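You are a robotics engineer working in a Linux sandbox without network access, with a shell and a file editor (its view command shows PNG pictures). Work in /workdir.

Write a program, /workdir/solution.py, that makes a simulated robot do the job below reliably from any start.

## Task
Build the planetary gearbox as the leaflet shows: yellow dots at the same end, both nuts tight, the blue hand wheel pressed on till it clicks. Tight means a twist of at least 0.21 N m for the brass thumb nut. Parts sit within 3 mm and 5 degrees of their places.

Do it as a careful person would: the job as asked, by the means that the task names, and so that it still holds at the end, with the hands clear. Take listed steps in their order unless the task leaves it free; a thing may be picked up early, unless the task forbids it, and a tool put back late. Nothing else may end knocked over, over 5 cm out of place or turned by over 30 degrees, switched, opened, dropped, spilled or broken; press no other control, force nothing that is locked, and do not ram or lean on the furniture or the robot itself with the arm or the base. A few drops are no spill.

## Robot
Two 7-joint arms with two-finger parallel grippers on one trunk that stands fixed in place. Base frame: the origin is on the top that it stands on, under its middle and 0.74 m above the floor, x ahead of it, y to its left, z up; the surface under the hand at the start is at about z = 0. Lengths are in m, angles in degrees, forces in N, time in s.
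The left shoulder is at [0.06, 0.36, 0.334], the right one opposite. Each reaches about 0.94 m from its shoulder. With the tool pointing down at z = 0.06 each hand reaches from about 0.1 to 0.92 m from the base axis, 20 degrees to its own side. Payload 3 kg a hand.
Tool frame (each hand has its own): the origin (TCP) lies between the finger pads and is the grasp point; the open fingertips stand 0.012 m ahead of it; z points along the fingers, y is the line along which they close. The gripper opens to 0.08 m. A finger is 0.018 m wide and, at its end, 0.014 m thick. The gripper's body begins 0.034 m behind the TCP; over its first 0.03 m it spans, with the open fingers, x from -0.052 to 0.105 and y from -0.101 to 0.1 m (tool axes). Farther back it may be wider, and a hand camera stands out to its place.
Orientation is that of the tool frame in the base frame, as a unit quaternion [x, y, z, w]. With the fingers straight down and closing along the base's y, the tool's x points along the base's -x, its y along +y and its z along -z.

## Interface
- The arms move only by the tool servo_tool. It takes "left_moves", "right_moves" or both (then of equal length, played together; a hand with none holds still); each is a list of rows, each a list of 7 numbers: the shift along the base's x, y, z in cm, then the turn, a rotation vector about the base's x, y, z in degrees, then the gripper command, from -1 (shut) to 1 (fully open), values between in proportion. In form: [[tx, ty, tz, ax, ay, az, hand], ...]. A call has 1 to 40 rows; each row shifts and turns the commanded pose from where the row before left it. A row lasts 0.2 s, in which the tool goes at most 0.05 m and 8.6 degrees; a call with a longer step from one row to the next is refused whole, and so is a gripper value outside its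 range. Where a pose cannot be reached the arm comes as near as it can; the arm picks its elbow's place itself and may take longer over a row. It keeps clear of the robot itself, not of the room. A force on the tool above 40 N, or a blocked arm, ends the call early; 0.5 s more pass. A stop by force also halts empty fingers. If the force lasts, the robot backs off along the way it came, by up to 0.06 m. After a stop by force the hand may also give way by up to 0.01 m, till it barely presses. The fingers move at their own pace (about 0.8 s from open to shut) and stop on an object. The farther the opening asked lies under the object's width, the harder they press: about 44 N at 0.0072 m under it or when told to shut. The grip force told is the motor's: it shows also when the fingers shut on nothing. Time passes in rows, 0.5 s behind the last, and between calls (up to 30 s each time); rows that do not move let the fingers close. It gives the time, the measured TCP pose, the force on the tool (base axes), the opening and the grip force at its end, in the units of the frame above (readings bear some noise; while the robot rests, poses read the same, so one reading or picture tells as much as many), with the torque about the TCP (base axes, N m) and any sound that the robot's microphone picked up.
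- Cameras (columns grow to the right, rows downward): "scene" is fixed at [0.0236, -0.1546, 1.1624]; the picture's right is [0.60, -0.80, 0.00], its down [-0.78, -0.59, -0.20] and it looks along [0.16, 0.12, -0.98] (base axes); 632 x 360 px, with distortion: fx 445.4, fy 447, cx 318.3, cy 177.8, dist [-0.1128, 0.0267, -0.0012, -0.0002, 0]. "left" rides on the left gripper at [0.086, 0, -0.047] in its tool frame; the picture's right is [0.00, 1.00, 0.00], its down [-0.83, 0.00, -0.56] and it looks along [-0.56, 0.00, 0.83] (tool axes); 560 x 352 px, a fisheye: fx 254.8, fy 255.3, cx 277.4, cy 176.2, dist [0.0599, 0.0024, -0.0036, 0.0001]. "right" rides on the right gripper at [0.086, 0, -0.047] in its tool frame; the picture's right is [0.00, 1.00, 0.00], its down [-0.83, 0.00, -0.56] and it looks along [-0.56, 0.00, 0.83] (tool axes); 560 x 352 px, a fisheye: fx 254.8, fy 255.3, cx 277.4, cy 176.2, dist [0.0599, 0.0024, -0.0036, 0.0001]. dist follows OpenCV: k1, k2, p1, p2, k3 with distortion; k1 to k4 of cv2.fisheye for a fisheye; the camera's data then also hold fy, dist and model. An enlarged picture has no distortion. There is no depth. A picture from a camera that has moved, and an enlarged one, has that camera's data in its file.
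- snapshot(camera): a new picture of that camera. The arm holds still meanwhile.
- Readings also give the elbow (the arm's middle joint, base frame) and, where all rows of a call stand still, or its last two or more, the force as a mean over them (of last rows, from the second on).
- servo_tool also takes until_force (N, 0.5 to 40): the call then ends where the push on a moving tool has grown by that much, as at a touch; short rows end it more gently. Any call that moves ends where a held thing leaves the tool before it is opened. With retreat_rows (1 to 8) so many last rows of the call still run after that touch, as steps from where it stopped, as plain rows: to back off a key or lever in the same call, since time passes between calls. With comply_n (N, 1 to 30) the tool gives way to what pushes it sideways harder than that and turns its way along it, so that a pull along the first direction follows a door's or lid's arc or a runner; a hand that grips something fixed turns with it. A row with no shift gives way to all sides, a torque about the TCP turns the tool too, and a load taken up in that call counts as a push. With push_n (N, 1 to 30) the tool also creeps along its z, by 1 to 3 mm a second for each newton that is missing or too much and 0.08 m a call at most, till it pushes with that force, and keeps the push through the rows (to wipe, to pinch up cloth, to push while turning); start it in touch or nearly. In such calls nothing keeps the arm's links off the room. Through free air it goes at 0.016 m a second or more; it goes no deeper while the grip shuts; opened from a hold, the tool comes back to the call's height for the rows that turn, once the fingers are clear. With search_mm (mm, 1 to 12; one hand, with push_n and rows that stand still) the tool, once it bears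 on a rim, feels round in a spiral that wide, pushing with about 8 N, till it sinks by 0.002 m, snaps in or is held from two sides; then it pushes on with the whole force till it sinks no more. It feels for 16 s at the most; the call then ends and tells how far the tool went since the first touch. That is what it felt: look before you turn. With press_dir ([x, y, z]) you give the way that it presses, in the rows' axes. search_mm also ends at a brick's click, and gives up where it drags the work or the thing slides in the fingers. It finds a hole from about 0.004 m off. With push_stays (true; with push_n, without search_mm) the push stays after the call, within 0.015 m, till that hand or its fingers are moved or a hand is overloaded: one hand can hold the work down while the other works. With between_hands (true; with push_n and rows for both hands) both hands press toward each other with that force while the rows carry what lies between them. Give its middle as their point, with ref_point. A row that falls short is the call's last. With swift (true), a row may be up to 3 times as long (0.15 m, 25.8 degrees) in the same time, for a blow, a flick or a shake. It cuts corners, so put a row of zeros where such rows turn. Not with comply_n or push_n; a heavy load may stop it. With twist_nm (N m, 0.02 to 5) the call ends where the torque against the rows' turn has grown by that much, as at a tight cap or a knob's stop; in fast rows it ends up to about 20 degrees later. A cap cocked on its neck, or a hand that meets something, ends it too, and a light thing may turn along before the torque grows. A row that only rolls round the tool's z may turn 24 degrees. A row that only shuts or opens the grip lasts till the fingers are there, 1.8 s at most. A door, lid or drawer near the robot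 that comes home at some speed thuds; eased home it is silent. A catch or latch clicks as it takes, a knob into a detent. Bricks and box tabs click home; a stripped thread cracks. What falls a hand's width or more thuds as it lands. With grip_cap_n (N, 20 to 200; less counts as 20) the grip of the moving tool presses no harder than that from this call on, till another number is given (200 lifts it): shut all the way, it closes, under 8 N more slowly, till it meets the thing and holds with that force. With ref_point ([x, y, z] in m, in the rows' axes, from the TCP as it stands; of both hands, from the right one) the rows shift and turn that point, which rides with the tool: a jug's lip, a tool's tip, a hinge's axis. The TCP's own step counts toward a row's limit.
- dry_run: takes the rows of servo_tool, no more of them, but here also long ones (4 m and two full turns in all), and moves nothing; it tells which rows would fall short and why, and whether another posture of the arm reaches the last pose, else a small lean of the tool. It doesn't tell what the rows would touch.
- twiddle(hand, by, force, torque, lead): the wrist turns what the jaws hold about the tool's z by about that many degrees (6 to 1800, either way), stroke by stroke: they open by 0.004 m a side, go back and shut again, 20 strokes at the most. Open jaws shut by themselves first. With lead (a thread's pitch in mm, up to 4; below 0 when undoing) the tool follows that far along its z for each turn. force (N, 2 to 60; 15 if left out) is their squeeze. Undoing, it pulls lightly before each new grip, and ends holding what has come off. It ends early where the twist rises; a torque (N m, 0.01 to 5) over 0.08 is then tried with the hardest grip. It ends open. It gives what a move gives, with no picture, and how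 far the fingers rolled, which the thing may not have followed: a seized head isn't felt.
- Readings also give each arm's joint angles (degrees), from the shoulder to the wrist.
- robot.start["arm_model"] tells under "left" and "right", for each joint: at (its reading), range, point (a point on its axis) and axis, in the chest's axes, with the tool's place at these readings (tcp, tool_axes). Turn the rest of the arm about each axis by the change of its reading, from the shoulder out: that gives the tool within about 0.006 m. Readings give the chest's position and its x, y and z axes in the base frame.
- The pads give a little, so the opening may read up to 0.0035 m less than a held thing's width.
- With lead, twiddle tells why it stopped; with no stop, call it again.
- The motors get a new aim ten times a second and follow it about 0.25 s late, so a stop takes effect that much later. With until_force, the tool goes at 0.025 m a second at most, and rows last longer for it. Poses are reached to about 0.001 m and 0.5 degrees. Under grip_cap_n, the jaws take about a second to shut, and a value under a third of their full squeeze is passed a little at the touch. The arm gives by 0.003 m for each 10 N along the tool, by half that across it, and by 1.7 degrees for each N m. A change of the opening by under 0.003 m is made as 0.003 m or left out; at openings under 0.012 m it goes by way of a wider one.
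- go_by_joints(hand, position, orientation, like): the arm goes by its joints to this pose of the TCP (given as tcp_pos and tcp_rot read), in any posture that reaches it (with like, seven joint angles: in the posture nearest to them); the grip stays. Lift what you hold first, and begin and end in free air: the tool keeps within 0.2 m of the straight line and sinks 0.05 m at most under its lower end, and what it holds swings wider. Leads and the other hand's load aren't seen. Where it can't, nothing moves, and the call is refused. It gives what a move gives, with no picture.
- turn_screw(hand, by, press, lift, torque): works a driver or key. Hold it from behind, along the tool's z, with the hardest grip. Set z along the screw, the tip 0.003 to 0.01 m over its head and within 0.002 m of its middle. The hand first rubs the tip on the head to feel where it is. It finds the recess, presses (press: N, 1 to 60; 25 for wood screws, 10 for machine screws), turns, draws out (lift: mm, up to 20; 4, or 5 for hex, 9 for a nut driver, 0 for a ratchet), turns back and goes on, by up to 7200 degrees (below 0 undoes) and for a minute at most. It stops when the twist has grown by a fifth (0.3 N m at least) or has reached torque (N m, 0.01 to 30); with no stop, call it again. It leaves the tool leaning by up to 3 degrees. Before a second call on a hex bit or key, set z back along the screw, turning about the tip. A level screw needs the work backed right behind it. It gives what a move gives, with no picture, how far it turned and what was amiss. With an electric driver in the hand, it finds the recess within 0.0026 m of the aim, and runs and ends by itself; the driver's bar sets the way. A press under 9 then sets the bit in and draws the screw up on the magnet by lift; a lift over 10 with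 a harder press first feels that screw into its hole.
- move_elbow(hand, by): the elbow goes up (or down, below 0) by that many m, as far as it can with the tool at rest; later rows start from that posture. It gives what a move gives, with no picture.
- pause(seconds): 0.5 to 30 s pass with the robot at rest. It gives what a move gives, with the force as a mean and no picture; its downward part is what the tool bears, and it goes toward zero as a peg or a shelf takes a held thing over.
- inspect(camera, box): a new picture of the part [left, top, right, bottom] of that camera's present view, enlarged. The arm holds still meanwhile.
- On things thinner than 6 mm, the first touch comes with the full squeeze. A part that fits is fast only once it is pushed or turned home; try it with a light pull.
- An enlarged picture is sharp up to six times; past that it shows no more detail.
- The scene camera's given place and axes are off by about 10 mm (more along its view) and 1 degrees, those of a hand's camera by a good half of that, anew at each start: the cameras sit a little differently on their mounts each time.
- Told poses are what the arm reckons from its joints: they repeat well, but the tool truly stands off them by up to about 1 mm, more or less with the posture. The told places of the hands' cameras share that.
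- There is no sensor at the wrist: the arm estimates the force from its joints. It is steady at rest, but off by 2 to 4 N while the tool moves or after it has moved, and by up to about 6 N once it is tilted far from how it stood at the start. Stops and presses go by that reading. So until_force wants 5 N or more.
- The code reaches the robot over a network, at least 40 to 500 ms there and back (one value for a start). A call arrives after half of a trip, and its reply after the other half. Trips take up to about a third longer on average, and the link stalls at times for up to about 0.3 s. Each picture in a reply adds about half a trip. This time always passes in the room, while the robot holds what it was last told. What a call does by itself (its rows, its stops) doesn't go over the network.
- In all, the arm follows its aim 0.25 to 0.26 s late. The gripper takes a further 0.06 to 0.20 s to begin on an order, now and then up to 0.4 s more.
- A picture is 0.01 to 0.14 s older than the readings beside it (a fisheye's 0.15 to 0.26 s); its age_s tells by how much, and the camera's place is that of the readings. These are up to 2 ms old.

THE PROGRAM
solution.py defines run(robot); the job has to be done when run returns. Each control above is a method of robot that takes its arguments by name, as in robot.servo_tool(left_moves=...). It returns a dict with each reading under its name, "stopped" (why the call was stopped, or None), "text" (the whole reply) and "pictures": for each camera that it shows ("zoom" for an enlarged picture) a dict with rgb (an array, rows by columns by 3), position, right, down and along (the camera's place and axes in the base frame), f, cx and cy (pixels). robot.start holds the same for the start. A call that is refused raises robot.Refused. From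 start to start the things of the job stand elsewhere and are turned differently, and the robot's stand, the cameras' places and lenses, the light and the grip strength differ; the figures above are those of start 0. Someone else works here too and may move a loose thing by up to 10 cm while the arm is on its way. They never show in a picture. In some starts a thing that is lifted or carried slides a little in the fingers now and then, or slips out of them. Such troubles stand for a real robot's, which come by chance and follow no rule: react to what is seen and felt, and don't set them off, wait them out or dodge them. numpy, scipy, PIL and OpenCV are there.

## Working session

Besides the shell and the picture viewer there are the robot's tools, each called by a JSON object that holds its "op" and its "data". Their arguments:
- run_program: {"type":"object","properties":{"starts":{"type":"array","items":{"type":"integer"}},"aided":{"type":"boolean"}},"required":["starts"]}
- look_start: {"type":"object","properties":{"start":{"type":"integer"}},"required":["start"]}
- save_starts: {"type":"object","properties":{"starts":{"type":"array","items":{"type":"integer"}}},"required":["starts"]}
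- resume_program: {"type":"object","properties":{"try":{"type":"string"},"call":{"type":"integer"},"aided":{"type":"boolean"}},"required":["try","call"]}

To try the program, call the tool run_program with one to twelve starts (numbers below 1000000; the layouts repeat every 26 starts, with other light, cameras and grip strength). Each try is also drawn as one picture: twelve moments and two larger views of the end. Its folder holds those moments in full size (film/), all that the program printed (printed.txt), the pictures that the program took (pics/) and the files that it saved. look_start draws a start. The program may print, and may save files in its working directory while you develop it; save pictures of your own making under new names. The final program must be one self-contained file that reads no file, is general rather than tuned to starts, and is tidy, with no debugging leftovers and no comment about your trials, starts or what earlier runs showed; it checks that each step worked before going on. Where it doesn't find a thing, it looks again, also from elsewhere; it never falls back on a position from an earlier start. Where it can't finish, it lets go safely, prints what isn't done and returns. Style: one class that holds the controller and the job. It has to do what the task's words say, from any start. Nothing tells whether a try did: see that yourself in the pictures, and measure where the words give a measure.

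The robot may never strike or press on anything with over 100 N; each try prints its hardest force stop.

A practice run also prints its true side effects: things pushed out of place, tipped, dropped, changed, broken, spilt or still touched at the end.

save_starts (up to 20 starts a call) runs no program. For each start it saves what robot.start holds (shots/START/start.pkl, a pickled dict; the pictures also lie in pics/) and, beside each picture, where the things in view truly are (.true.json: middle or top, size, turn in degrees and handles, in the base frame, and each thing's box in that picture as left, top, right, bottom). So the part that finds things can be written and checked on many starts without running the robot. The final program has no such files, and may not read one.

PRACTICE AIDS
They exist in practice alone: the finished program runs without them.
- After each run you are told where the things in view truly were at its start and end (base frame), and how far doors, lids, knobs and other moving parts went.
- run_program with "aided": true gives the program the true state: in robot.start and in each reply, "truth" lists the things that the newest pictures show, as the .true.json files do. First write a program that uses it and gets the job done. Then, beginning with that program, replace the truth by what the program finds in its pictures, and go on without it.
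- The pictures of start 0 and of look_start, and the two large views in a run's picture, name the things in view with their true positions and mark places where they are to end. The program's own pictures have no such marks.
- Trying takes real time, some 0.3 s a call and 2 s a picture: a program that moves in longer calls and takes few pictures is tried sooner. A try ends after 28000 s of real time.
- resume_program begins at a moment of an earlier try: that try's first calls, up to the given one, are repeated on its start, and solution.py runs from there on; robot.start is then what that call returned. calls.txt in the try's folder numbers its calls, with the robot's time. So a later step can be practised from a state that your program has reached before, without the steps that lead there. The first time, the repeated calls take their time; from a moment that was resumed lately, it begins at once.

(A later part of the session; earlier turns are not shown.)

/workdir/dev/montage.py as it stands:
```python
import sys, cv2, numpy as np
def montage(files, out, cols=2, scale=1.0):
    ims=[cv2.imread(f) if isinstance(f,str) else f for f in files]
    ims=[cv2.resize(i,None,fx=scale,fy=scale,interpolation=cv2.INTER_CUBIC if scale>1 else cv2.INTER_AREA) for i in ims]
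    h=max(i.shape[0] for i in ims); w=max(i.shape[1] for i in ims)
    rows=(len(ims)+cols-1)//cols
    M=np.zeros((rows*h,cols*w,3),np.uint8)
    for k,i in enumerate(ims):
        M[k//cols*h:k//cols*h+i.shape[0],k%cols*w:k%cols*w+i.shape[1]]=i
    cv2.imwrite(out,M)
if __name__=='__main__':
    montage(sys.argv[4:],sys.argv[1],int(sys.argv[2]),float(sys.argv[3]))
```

```bash
cd /workdir; python3 dev/montage.py dev/m.png 3 1 shots/{12,13,14,15,16,17,18,19,20,21,22,23,24,25}/pics/000_scene.png
python3 - <<'E'
import pickle,json
for s in range(13,26):
    d=pickle.load(open(f'shots/{s}/start.pkl','rb'))
    p=d['pictures']['scene']
    print(s,p['position'],p['along'],p['f'],p['rgb'].shape,d['pictures']['left']['f'],d['left_tcp_pos'],d['right_tcp_pos'])
    t=json.load(open(f'shots/{s}/pics/000_scene.true.json'))['things']
    print('   ',[(x['name'][:7],x['centre'][:2],x['yaw']) if x['name'] in('gearbox base','pin bridge','bearing bridge') else (x['name'][:7],x['centre'][:2]) for x in t])
import glob
S={}
for f in glob.glob('shots/*/pics/*.true.json'):
    for x in json.load(open(f))['things']:
        S.setdefault(x['name'],set()).add((tuple(x['size']),tuple(x['foot_top_z']),x['tilt']))
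for k,v in S.items(): print(k,v)
E
cat > solution.py <<'E'
import numpy as np
def run(robot):
    # look at the leaflet
    s=robot.start
    r=robot.inspect(camera='scene', box=[385,0,595,165])
    print(r['text'])
    print({k:(v if k!='rgb' else v.shape) for k,v in r['pictures']['zoom'].items()})
    r=robot.servo_tool(left_moves=[[-1,-2.5,0,0,0,0,1]]*5+[[0,0,0,0,0,0,1]]*2)
    print(r['text'], r.keys(), r['pictures'].keys())
    r=robot.snapshot(camera='left')
    print(r['text'])
    r=robot.inspect(camera='left', box=[130,100,430,330])
    print({k:(v if k!='rgb' else v.shape) for k,v in r['pictures']['zoom'].items()})
E
```

```text
13 [-0.0675 -0.0641  1.0456] [ 0.402   0.0413 -0.9147] 417.6 (360, 632, 3) 254.8 [0.554, 0.2972, 0.3053] [0.4929, -0.1727, 0.3752]
    [('gearbox', [0.279, -0.118], -69.0), ('sun gea', [0.258, 0.1]), ('planet ', [0.298, 0.173]), ('planet ', [0.122, 0.179]), ('planet ', [0.241, 0.305]), ('planet ', [0.368, 0.078]), ('planet ', [0.424, 0.289]), ('planet ', [0.34, 0.244]), ('lower r', [0.485, 0.191]), ('upper r', [0.414, -0.405]), ('pin bri', [0.466, -0.004], 80.0), ('bearing', [0.425, -0.203], -81.0), ('spacer ', [0.494, -0.225]), ('spacer ', [0.076, -0.202]), ('spacer ', [0.229, -0.316]), ('spacer ', [0.284, -0.313])]
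14 [-0.0868  0.0027  1.0787] [ 0.4399 -0.048  -0.8968] 379.7 (360, 632, 3) 254.8 [0.4991, 0.256, 0.3019] [0.6591, -0.2041, 0.3385]
    [('gearbox', [0.313, -0.119], -87.0), ('sun gea', [0.208, 0.033]), ('planet ', [0.115, 0.001]), ('planet ', [0.199, 0.194]), ('planet ', [0.09, 0.212]), ('planet ', [0.34, 0.132]), ('planet ', [0.163, 0.14]), ('planet ', [0.207, 0.335]), ('lower r', [0.363, 0.231]), ('upper r', [0.396, -0.44]), ('pin bri', [0.434, 0.032], -87.0), ('bearing', [0.436, -0.166], -103.0), ('spacer ', [0.186, -0.099]), ('spacer ', [0.602, -0.373]), ('spacer ', [0.212, -0.264]), ('spacer ', [0.175, -0.223])]
15 [-0.0975 -0.0311  0.8795] [ 0.4047 -0.2009 -0.8921] 319.5 (360, 632, 3) 254.8 [0.5758, -0.0029, 0.3622] [0.3649, -0.4148, 0.3656]
    [('gearbox', [0.278, -0.155], 0.0), ('sun gea', [0.175, 0.034]), ('planet ', [0.119, -0.041]), ('planet ', [0.216, 0.134]), ('planet ', [0.194, 0.234]), ('planet ', [0.232, 0.034]), ('planet ', [0.295, 0.055]), ('planet ', [0.364, 0.24]), ('lower r', [0.412, 0.068]), ('upper r', [0.455, -0.566]), ('pin bri', [0.435, -0.104], -87.0), ('bearing', [0.43, -0.36], -86.0), ('spacer ', [0.32, -0.395]), ('spacer ', [0.121, -0.475]), ('spacer ', [0.156, -0.3]), ('spacer ', [0.068, -0.544])]
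16 [ 0.0102 -0.0573  1.1691] [ 0.165  -0.0153 -0.9862] 322.6 (360, 632, 3) 254.8 [0.5648, 0.1671, 0.3352] [0.4839, -0.2806, 0.3024]
    [('gearbox', [0.26, -0.072], -2.0), ('sun gea', [0.342, 0.097]), ('planet ', [0.157, 0.077]), ('planet ', [0.161, 0.207]), ('planet ', [0.061, 0.187]), ('planet ', [0.279, 0.039]), ('planet ', [0.249, 0.13]), ('planet ', [0.269, 0.3]), ('lower r', [0.425, 0.219]), ('upper r', [0.439, -0.483]), ('pin bri', [0.438, 0.011], -93.0), ('bearing', [0.406, -0.296], -86.0), ('spacer ', [0.219, -0.18]), ('spacer ', [0.438, -0.142]), ('spacer ', [0.227, -0.342]), ('spacer ', [0.287, -0.161])]
17 [-0.078   0.0744  1.1238] [ 0.2805 -0.0709 -0.9572] 416.2 (360, 632, 3) 254.8 [0.5172, 0.3009, 0.3744] [0.4888, -0.2186, 0.3065]
    [('gearbox', [0.274, -0.099], -97.0), ('sun gea', [0.241, 0.11]), ('planet ', [0.094, -0.005]), ('planet ', [0.114, 0.196]), ('planet ', [0.194, 0.22]), ('planet ', [0.303, 0.122]), ('planet ', [0.289, 0.193]), ('planet ', [0.256, 0.316]), ('lower r', [0.431, 0.245]), ('upper r', [0.542, -0.43]), ('pin bri', [0.423, 0.031], -96.0), ('bearing', [0.418, -0.173], 81.0), ('spacer ', [0.151, -0.037]), ('spacer ', [0.255, -0.426]), ('spacer ', [0.209, -0.275]), ('spacer ', [0.358, -0.314])]
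18 [-0.0569  0.3163  0.9299] [ 0.3297 -0.5105 -0.7942] 379.0 (360, 632, 3) 254.8 [0.5541, -0.0785, 0.3496] [0.3334, -0.4532, 0.3713]
    [('gearbox', [0.244, -0.345], 80.0), ('sun gea', [0.1, -0.222]), ('planet ', [0.227, -0.182]), ('planet ', [0.175, -0.094]), ('planet ', [0.177, 0.043]), ('planet ', [0.317, -0.067]), ('planet ', [0.234, -0.031]), ('planet ', [0.253, 0.129]), ('lower r', [0.422, -0.002]), ('upper r', [0.478, -0.709]), ('pin bri', [0.42, -0.24], -7.0), ('bearing', [0.438, -0.381], -76.0), ('spacer ', [0.293, -0.132]), ('spacer ', [0.402, -0.596]), ('spacer ', [0.352, -0.405]), ('spacer ', [0.446, -0.535])]
19 [-0.1017 -0.0142  1.1058] [ 0.3627 -0.1047 -0.926 ] 445.4 (360, 632, 3) 254.8 [0.5913, -0.0635, 0.2951] [0.4525, -0.4823, 0.3307]
    [('gearbox', [0.273, -0.202], -94.0), ('sun gea', [0.207, -0.048]), ('planet ', [0.259, 0.014]), ('planet ', [0.149, 0.062]), ('planet ', [0.101, 0.191]), ('planet ', [0.434, 0.051]), ('planet ', [0.336, 0.029]), ('planet ', [0.234, 0.106]), ('lower r', [0.545, 0.14]), ('upper r', [0.567, -0.487]), ('pin bri', [0.435, -0.104], -87.0), ('bearing', [0.42, -0.311], 112.0), ('spacer ', [0.204, -0.576]), ('spacer ', [0.301, -0.528]), ('spacer ', [0.16, -0.26]), ('spacer ', [0.194, -0.394])]
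20 [-0.092  -0.0094  0.8786] [ 0.4352 -0.0602 -0.8983] 289.8 (360, 632, 3) 254.8 [0.5397, 0.1941, 0.3125] [0.6193, -0.2173, 0.3759]
    [('gearbox', [0.267, -0.083], -95.0), ('sun gea', [0.265, 0.078]), ('planet ', [0.156, 0.029]), ('planet ', [0.205, 0.186]), ('planet ', [0.145, 0.253]), ('planet ', [0.207, 0.123]), ('planet ', [0.287, 0.206]), ('planet ', [0.253, 0.289]), ('lower r', [0.409, 0.21]), ('upper r', [0.423, -0.36]), ('pin bri', [0.445, -0.005], -104.0), ('bearing', [0.448, -0.196], -61.0), ('spacer ', [0.175, -0.247]), ('spacer ', [0.278, -0.241]), ('spacer ', [0.299, -0.282]), ('ball be', [0.086, -0.08])]
21 [-0.0531 -0.1056  1.1134] [ 0.2669  0.0313 -0.9632] 407.0 (360, 632, 3) 254.8 [0.5401, 0.1481, 0.2765] [0.5729, -0.3608, 0.3041]
    [('gearbox', [0.245, -0.136], 90.0), ('sun gea', [0.304, 0.124]), ('planet ', [0.11, 0.027]), ('planet ', [0.135, 0.135]), ('planet ', [0.128, 0.229]), ('planet ', [0.226, 0.12]), ('planet ', [0.311, 0.198]), ('planet ', [0.22, 0.261]), ('lower r', [0.451, 0.205]), ('upper r', [0.46, -0.475]), ('pin bri', [0.411, 0.02], -87.0), ('bearing', [0.411, -0.236], -89.0), ('spacer ', [0.361, -0.14]), ('spacer ', [0.067, -0.046]), ('spacer ', [0.245, -0.378]), ('spacer ', [0.277, -0.328])]
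22 [0.049  0.1015 1.0959] [ 0.2641 -0.1288 -0.9559] 405.9 (360, 632, 3) 254.8 [0.5437, 0.1355, 0.3034] [0.5971, -0.3094, 0.2758]
    [('gearbox', [0.208, -0.104], 2.0), ('sun gea', [0.115, 0.096]), ('planet ', [0.172, 0.046]), ('planet ', [0.114, 0.211]), ('planet ', [0.33, 0.25]), ('planet ', [0.343, 0.117]), ('planet ', [0.233, 0.14]), ('planet ', [0.275, 0.27]), ('lower r', [0.457, 0.207]), ('upper r', [0.525, -0.404]), ('pin bri', [0.36, 0.0], 88.0), ('bearing', [0.422, -0.188], -82.0), ('spacer ', [0.489, -0.147]), ('spacer ', [0.454, -0.013]), ('spacer ', [0.327, -0.173]), ('spacer ', [0.497, -0.273])]
23 [-0.0285  0.2187  0.9855] [ 0.261  -0.4086 -0.8746] 298.6 (360, 632, 3) 254.8 [0.5656, -0.0092, 0.3441] [0.4383, -0.5321, 0.3367]
    [('gearbox', [0.292, -0.294], -88.0), ('sun gea', [0.142, -0.196]), ('planet ', [0.181, -0.113]), ('planet ', [0.229, -0.015]), ('planet ', [0.095, 0.079]), ('planet ', [0.356, -0.101]), ('planet ', [0.203, 0.076]), ('planet ', [0.3, 0.112]), ('lower r', [0.46, 0.004]), ('upper r', [0.421, -0.644]), ('pin bri', [0.471, -0.203], -90.0), ('bearing', [0.429, -0.386], -92.0), ('spacer ', [0.166, -0.248]), ('spacer ', [0.261, -0.65]), ('spacer ', [0.386, -0.51]), ('spacer ', [0.175, -0.44])]
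24 [ 0.0064 -0.0421  1.1237] [ 0.1658  0.     -0.9862] 365.0 (360, 632, 3) 254.8 [0.6272, 0.2785, 0.28] [0.521, -0.2505, 0.2941]
    [('gearbox', [0.29, -0.084], -91.0), ('sun gea', [0.2, 0.008]), ('planet ', [0.12, 0.066]), ('planet ', [0.069, 0.16]), ('planet ', [0.21, 0.148]), ('planet ', [0.249, 0.081]), ('planet ', [0.301, 0.196]), ('planet ', [0.214, 0.31]), ('lower r', [0.48, 0.209]), ('upper r', [0.458, -0.359]), ('pin bri', [0.437, 0.018], -101.0), ('bearing', [0.441, -0.163], 114.0), ('spacer ', [0.088, -0.158]), ('spacer ', [0.189, -0.307]), ('spacer ', [0.247, -0.322]), ('spacer ', [0.315, -0.413])]
25 [-0.0732  0.1539  1.0991] [ 0.2856 -0.1793 -0.9414] 256.1 (360, 632, 3) 254.8 [0.571, 0.1696, 0.3025] [0.5497, -0.3605, 0.3773]
    [('gearbox', [0.202, -0.121], -179.0), ('planet ', [0.197, 0.128]), ('planet ', [0.185, 0.206]), ('planet ', [0.048, 0.191]), ('planet ', [0.275, 0.108]), ('planet ', [0.286, 0.185]), ('planet ', [0.327, 0.281]), ('lower r', [0.394, 0.122]), ('upper r', [0.418, -0.474]), ('pin bri', [0.379, -0.067], -83.0), ('bearing', [0.414, -0.192], 3.0), ('spacer ', [0.219, 0.03]), ('spacer ', [0.214, -0.435]), ('spacer ', [0.276, -0.312]), ('spacer ', [0.382, -0.262]), ('ball be', [0.193, -0.251])]
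gearbox base {((0.18, 0.11, 0.098), (0.0, 0.099), 0)}
sun gear {((0.027, 0.027, 0.019), (0.0, 0.019), 0)}
planet gear {((0.033, 0.033, 0.019), (0.0, 0.019), 0)}
lower ring gear {((0.096, 0.097, 0.064), (0.0, 0.064), 0)}
upper ring gear {((0.096, 0.097, 0.053), (0.0, 0.053), 0)}
pin bridge {((0.155, 0.063, 0.026), (0.0, 0.026), 0)}
bearing bridge {((0.155, 0.047, 0.008), (0.0, 0.008), 0)}
spacer sleeve {((0.018, 0.017, 0.025), (0.0, 0.025), 0)}
ball bearing {((0.035, 0.034, 0.011), (0.0, 0.011), 0)}
brass thumb nut {((0.028, 0.028, 0.015), (0.0, 0.015), 0)}
```

View /workdir/dev/m.png

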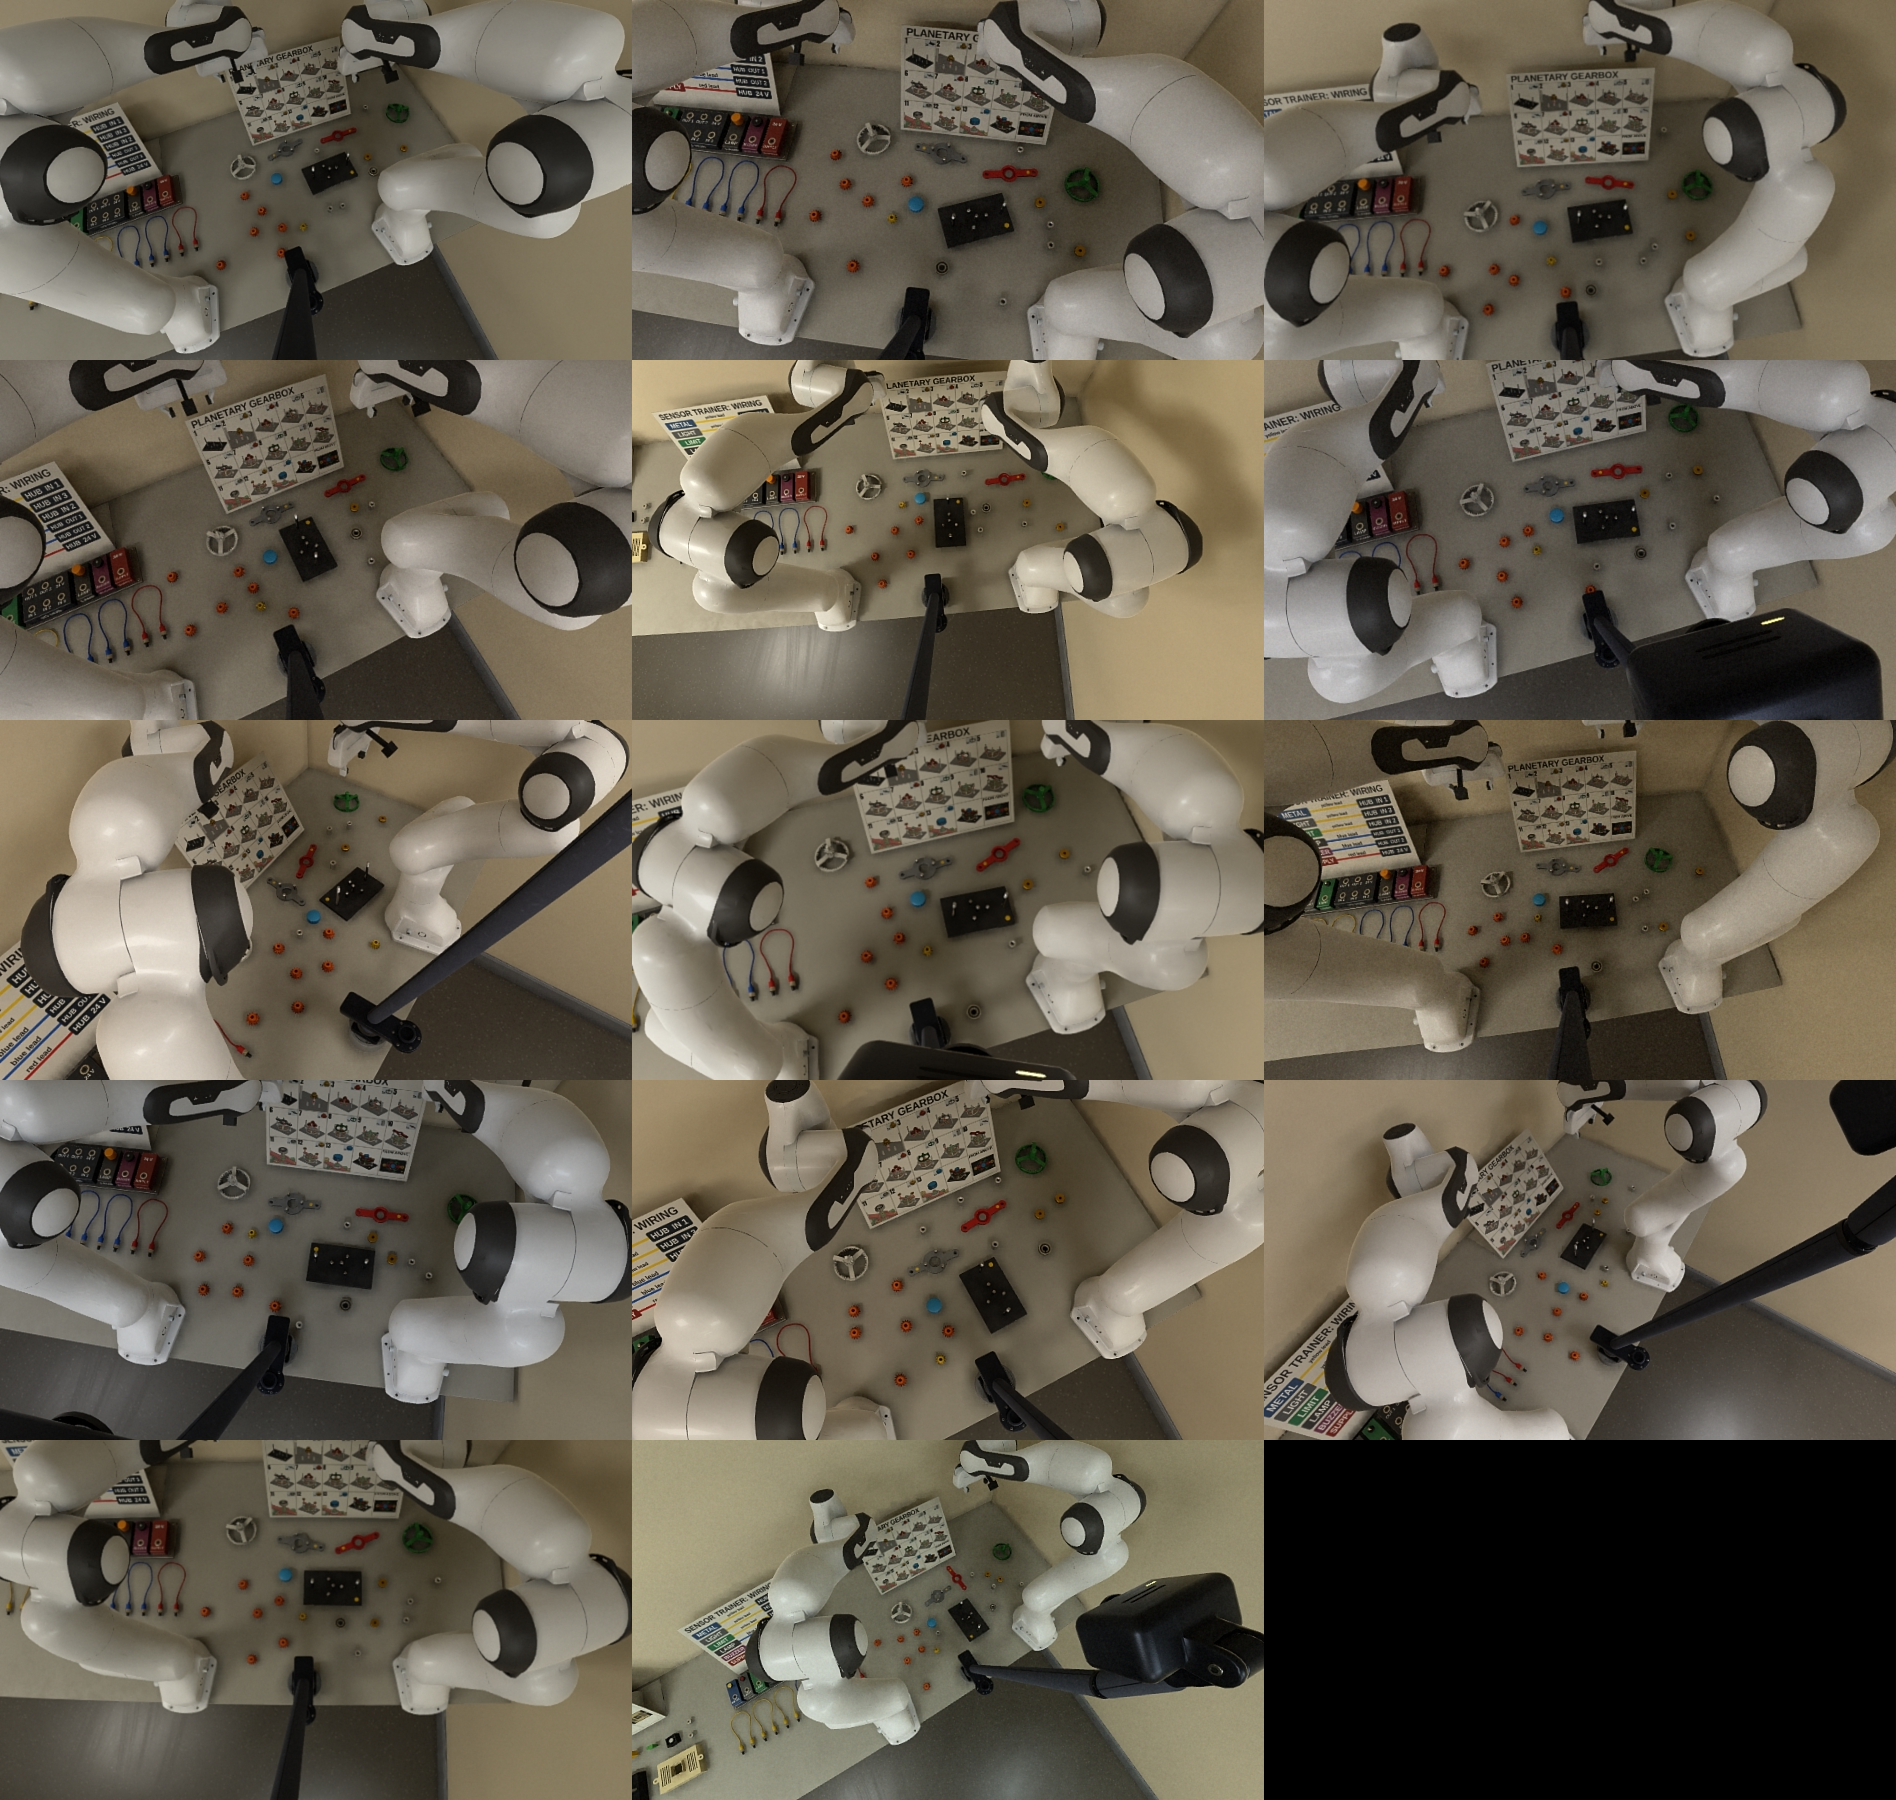

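{"op": "run_program", "data": {"starts": [0], "aided": true}}

```text
start 0: the program ran to its end; ended at 2 s after 4 calls; force stops 0; side effects: none; picture: runs/004_start0/film.png
truly, at the start (base frame, m): gearbox base middle [0.322, -0.176, 0.049], turned -95.0 degrees; sun gear middle [0.148, -0.177, 0.01], turned -163.0 degrees; planet gear middle [0.146, -0.106, 0.01], turned 93.0 degrees; planet gear middle [0.082, 0.112, 0.01], turned 41.0 degrees; planet gear middle [0.113, 0.231, 0.01], turned -78.0 degrees; planet gear middle [0.236, 0.016, 0.01], turned 73.0 degrees; planet gear middle [0.205, 0.101, 0.01], turned -20.0 degrees; planet gear middle [0.285, 0.104, 0.01], turned -113.0 degrees; lower ring gear middle [0.429, 0.053, 0.032], turned -1.0 degrees; upper ring gear middle [0.434, -0.533, 0.027], turned 29.0 degrees; pin bridge middle [0.443, -0.113, 0.013], turned -86.0 degrees; bearing bridge middle [0.447, -0.318, 0.004], turned 105.0 degrees; spacer sleeve middle [0.182, -0.552, 0.013], turned -77.0 degrees; spacer sleeve middle [0.361, -0.369, 0.013], turned 50.0 degrees; spacer sleeve middle [0.203, -0.507, 0.013], turned -124.0 degrees; spacer sleeve middle [0.147, -0.253, 0.013], turned -114.0 degrees
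truly, at the end (base frame, m): gearbox base middle [0.322, -0.176, 0.049], turned -95.0 degrees; sun gear middle [0.148, -0.177, 0.01], turned -163.0 degrees; planet gear middle [0.146, -0.106, 0.01], turned 93.0 degrees; planet gear middle [0.082, 0.112, 0.01], turned 41.0 degrees; planet gear middle [0.113, 0.231, 0.01], turned -78.0 degrees; planet gear middle [0.236, 0.016, 0.01], turned 73.0 degrees; planet gear middle [0.205, 0.101, 0.01], turned -20.0 degrees; planet gear middle [0.285, 0.104, 0.01], turned -113.0 degrees; lower ring gear middle [0.429, 0.053, 0.032], turned -1.0 degrees; upper ring gear middle [0.434, -0.533, 0.027], turned 29.0 degrees; pin bridge middle [0.443, -0.113, 0.013], turned -86.0 degrees; bearing bridge middle [0.447, -0.318, 0.004], turned 105.0 degrees; spacer sleeve middle [0.182, -0.552, 0.013], turned -77.0 degrees; spacer sleeve middle [0.361, -0.369, 0.013], turned 50.0 degrees; spacer sleeve middle [0.203, -0.507, 0.013], turned -124.0 degrees; spacer sleeve middle [0.147, -0.253, 0.013], turned -114.0 degrees
2.04 times; it has an f, cx and cy of its own
{'position': array([ 0.0236, -0.1546,  1.1624]), 'right': array([ 0.6001, -0.7999,  0.    ]), 'down': array([-0.784 , -0.5882, -0.1986]), 'along': array([ 0.1588,  0.1192, -0.9801]), 'f': 909.9, 'cx': -52.7, 'cy': 383.6, 'age_s': 0.124, 'rgb': (357, 632, 3)}
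time_s: 2.0
left_tcp_pos: [0.4334, -0.1642, 0.3731]
left_tcp_rot: [0.0, 1.0, 0.0, 0.0]
left_force: [1.6, 0.8, 1.3]
left_mean force: [1.34, 0.83, 1.09]
left_wrist_torque: [-0.18, 0.12, 0.08]
left_width: 0.0802
left_grasp_force: 0.1
left_joint angles: [46.1, 15.8, 9.7, 91.7, -2.8, 72.7, 56.3]
left_elbow: [0.164, 0.2322, 0.6161]
right_tcp_pos: [0.3526, -0.4718, 0.2898]
right_tcp_rot: [0.0, 1.0, 0.0, 0.0]
right_force: [0.1, -0.1, 0.1]
right_mean force: [0.12, -0.05, 0.08]
right_wrist_torque: [0.04, 0.0, 0.0]
right_width: 0.0802
right_grasp_force: 0.1
right_joint angles: [3.2, -44.6, -24.2, 161.8, -19.1, 61.4, -5.2]
right_elbow: [-0.106, -0.4029, 0.6121]
left joints allow a turn about the tool's z of: [270.0, -60.0]
chest position: [-0.0, 0.0002, 0.3341]
chest axes: [[1.0, 0.0, 0.0], [0.0, 1.0, 0.0], [0.0, 0.0, 1.0]] dict_keys(['stopped', 'text', 'time_s', 'left_tcp_pos', 'left_tcp_rot', 'left_force', 'left_mean force', 'left_wrist_torque', 'left_width', 'left_grasp_force', 'left_joint angles', 'left_elbow', 'right_tcp_pos', 'right_tcp_rot', 'right_force', 'right_mean force', 'right_wrist_torque', 'right_width', 'right_grasp_force', 'right_joint angles', 'right_elbow', "left joints allow a turn about the tool's z of", 'chest position', 'chest axes', 'truth', 'pictures']) dict_keys([])
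taken
{'position': array([ 0.3472, -0.1649,  0.4209]), 'right': array([-0.001,  1.   , -0.   ]), 'down': array([8.274e-01, 8.000e-04, 5.615e-01]), 'along': array([ 5.615e-01,  6.000e-04, -8.274e-01]), 'f': 381.1, 'cx': 273.8, 'cy': 200.8, 'age_s': 0.252, 'rgb': (560, 560, 3)}
```

```bash
cd /workdir; find runs/004_start0 | head -50; cat runs/004_start0/calls.txt; cat runs/004_start0/printed.txt | head -20
```

```text
runs/004_start0
runs/004_start0/film
runs/004_start0/film/01_0s.png
runs/004_start0/film/03_0s.png
runs/004_start0/film/07_2s.png
runs/004_start0/film/06_2s.png
runs/004_start0/film/09_2s.png
runs/004_start0/film/02_0s.png
runs/004_start0/film/00_0s.png
runs/004_start0/film/04_0s.png
runs/004_start0/film/05_0s.png
runs/004_start0/film/10_2s.png
runs/004_start0/film/11_2s.png
runs/004_start0/film/08_2s.png
runs/004_start0/calls.txt
runs/004_start0/solution.py
runs/004_start0/printed.txt
runs/004_start0/pics
runs/004_start0/pics/004_zoom.png
runs/004_start0/pics/000_scene.png
runs/004_start0/pics/000_left.json
runs/004_start0/pics/000_left.png
runs/004_start0/pics/003_left.json
runs/004_start0/pics/000_scene.json
runs/004_start0/pics/000_right.png
runs/004_start0/pics/001_zoom.png
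runs/004_start0/pics/001_zoom.json
runs/004_start0/pics/004_zoom.json
runs/004_start0/pics/003_left.png
runs/004_start0/pics/000_right.json
runs/004_start0/film.png
1 0.1 s inspect
2 2.0 s servo_tool
3 2.1 s snapshot
4 2.2 s inspect
2.04 times; it has an f, cx and cy of its own
{'position': array([ 0.0236, -0.1546,  1.1624]), 'right': array([ 0.6001, -0.7999,  0.    ]), 'down': array([-0.784 , -0.5882, -0.1986]), 'along': array([ 0.1588,  0.1192, -0.9801]), 'f': 909.9, 'cx': -52.7, 'cy': 383.6, 'age_s': 0.124, 'rgb': (357, 632, 3)}
time_s: 2.0
left_tcp_pos: [0.4334, -0.1642, 0.3731]
left_tcp_rot: [0.0, 1.0, 0.0, 0.0]
left_force: [1.6, 0.8, 1.3]
left_mean force: [1.34, 0.83, 1.09]
left_wrist_torque: [-0.18, 0.12, 0.08]
left_width: 0.0802
left_grasp_force: 0.1
left_joint angles: [46.1, 15.8, 9.7, 91.7, -2.8, 72.7, 56.3]
left_elbow: [0.164, 0.2322, 0.6161]
right_tcp_pos: [0.3526, -0.4718, 0.2898]
right_tcp_rot: [0.0, 1.0, 0.0, 0.0]
right_force: [0.1, -0.1, 0.1]
right_mean force: [0.12, -0.05, 0.08]
right_wrist_torque: [0.04, 0.0, 0.0]
right_width: 0.0802
right_grasp_force: 0.1
right_joint angles: [3.2, -44.6, -24.2, 161.8, -19.1, 61.4, -5.2]
```

View /workdir/runs/004_start0/film.png

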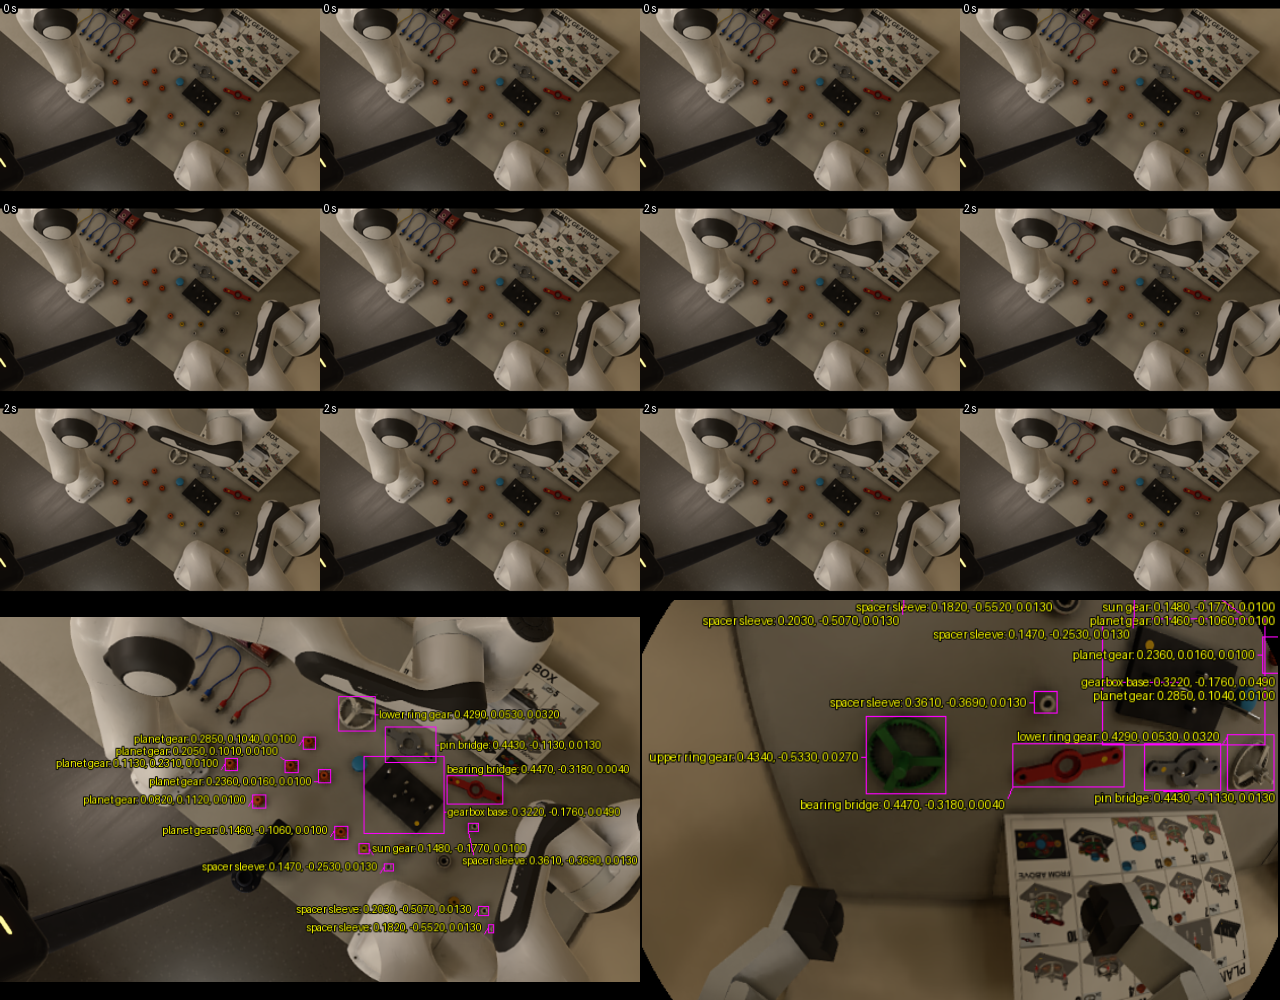

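```bash
cd /workdir; python3 dev/montage.py dev/m.png 2 1.5 runs/004_start0/pics/003_left.png runs/004_start0/pics/004_zoom.png
```

```text
(no output)
```

View /workdir/dev/m.png

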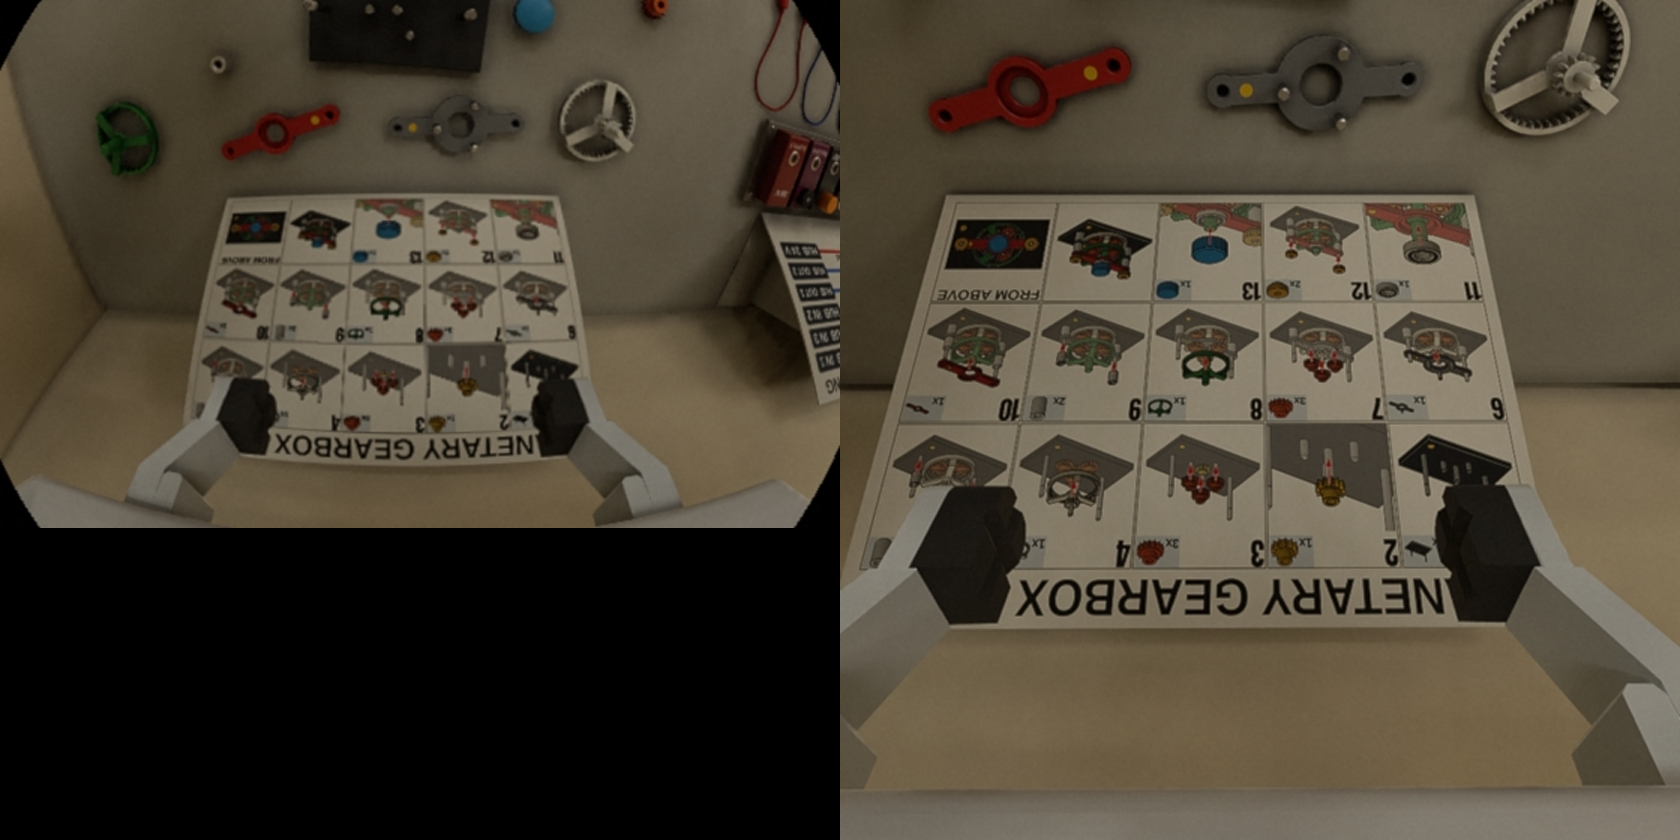

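```bash
cd /workdir; cat > solution.py <<'E'
import numpy as np, cv2
def run(robot):
    r=robot.servo_tool(left_moves=[[-1,-2.5,0,0,0,0,1]]*5+[[0,0,0,0,0,0,1]]*2)
    def row(tag,y,x0,x1):
        for k in range(5):
            x=x1-(x1-x0)*(k+.5)/5
            r=robot.inspect(camera='left', box=[int(x-35),int(y-35),int(x+35),int(y+35)])
            cv2.imwrite(f'{tag}_{k}.png', cv2.rotate(r['pictures']['zoom']['rgb'][...,::-1],cv2.ROTATE_180))
    row('r3',154,147,375)
    row('r2',201,138,382)
    r=robot.servo_tool(left_moves=[[2,0,1,0,0,0,1]]*5+[[0,0,0,0,0,0,1]]*2)
    robot.snapshot(camera='left')
    row('r1',188,135,385)
E
```

```text
(no output)
```

{"op": "run_program", "data": {"starts": [0], "aided": true}}

```text
start 0: the program ran to its end; ended at 6 s after 18 calls; force stops 0; side effects: none; picture: runs/005_start0/film.png
truly, at the start (base frame, m): gearbox base middle [0.322, -0.176, 0.049], turned -95.0 degrees; sun gear middle [0.148, -0.177, 0.01], turned -163.0 degrees; planet gear middle [0.146, -0.106, 0.01], turned 93.0 degrees; planet gear middle [0.082, 0.112, 0.01], turned 41.0 degrees; planet gear middle [0.113, 0.231, 0.01], turned -78.0 degrees; planet gear middle [0.236, 0.016, 0.01], turned 73.0 degrees; planet gear middle [0.205, 0.101, 0.01], turned -20.0 degrees; planet gear middle [0.285, 0.104, 0.01], turned -113.0 degrees; lower ring gear middle [0.429, 0.053, 0.032], turned -1.0 degrees; upper ring gear middle [0.434, -0.533, 0.027], turned 29.0 degrees; pin bridge middle [0.443, -0.113, 0.013], turned -86.0 degrees; bearing bridge middle [0.447, -0.318, 0.004], turned 105.0 degrees; spacer sleeve middle [0.182, -0.552, 0.013], turned -77.0 degrees; spacer sleeve middle [0.361, -0.369, 0.013], turned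 50.0 degrees; spacer sleeve middle [0.203, -0.507, 0.013], turned -124.0 degrees; spacer sleeve middle [0.147, -0.253, 0.013], turned -114.0 degrees
truly, at the end (base frame, m): gearbox base middle [0.322, -0.176, 0.049], turned -95.0 degrees; sun gear middle [0.148, -0.177, 0.01], turned -163.0 degrees; planet gear middle [0.146, -0.106, 0.01], turned 93.0 degrees; planet gear middle [0.082, 0.112, 0.01], turned 41.0 degrees; planet gear middle [0.113, 0.231, 0.01], turned -78.0 degrees; planet gear middle [0.236, 0.016, 0.01], turned 73.0 degrees; planet gear middle [0.205, 0.101, 0.01], turned -20.0 degrees; planet gear middle [0.285, 0.104, 0.01], turned -113.0 degrees; lower ring gear middle [0.429, 0.053, 0.032], turned -1.0 degrees; upper ring gear middle [0.434, -0.533, 0.027], turned 29.0 degrees; pin bridge middle [0.443, -0.113, 0.013], turned -86.0 degrees; bearing bridge middle [0.447, -0.318, 0.004], turned 105.0 degrees; spacer sleeve middle [0.182, -0.552, 0.013], turned -77.0 degrees; spacer sleeve middle [0.361, -0.369, 0.013], turned 50.0 degrees; spacer sleeve middle [0.203, -0.507, 0.013], turned -124.0 degrees; spacer sleeve middle [0.147, -0.253, 0.013], turned -114.0 degrees
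```

```bash
cd /workdir; R=runs/005_start0; ls $R; python3 dev/montage.py dev/m.png 3 1 $R/r1_{0,1,2,3,4}.png $R/r2_0.png;  python3 dev/montage.py dev/m2.png 3 1 $R/r2_{1,2,3,4}.png $R/r3_{0,1,2,3,4}.png
```

```text
calls.txt
film
film.png
pics
printed.txt
r1_0.png
r1_1.png
r1_2.png
r1_3.png
r1_4.png
r2_0.png
r2_1.png
r2_2.png
r2_3.png
r2_4.png
r3_0.png
r3_1.png
r3_2.png
r3_3.png
r3_4.png
solution.py
```

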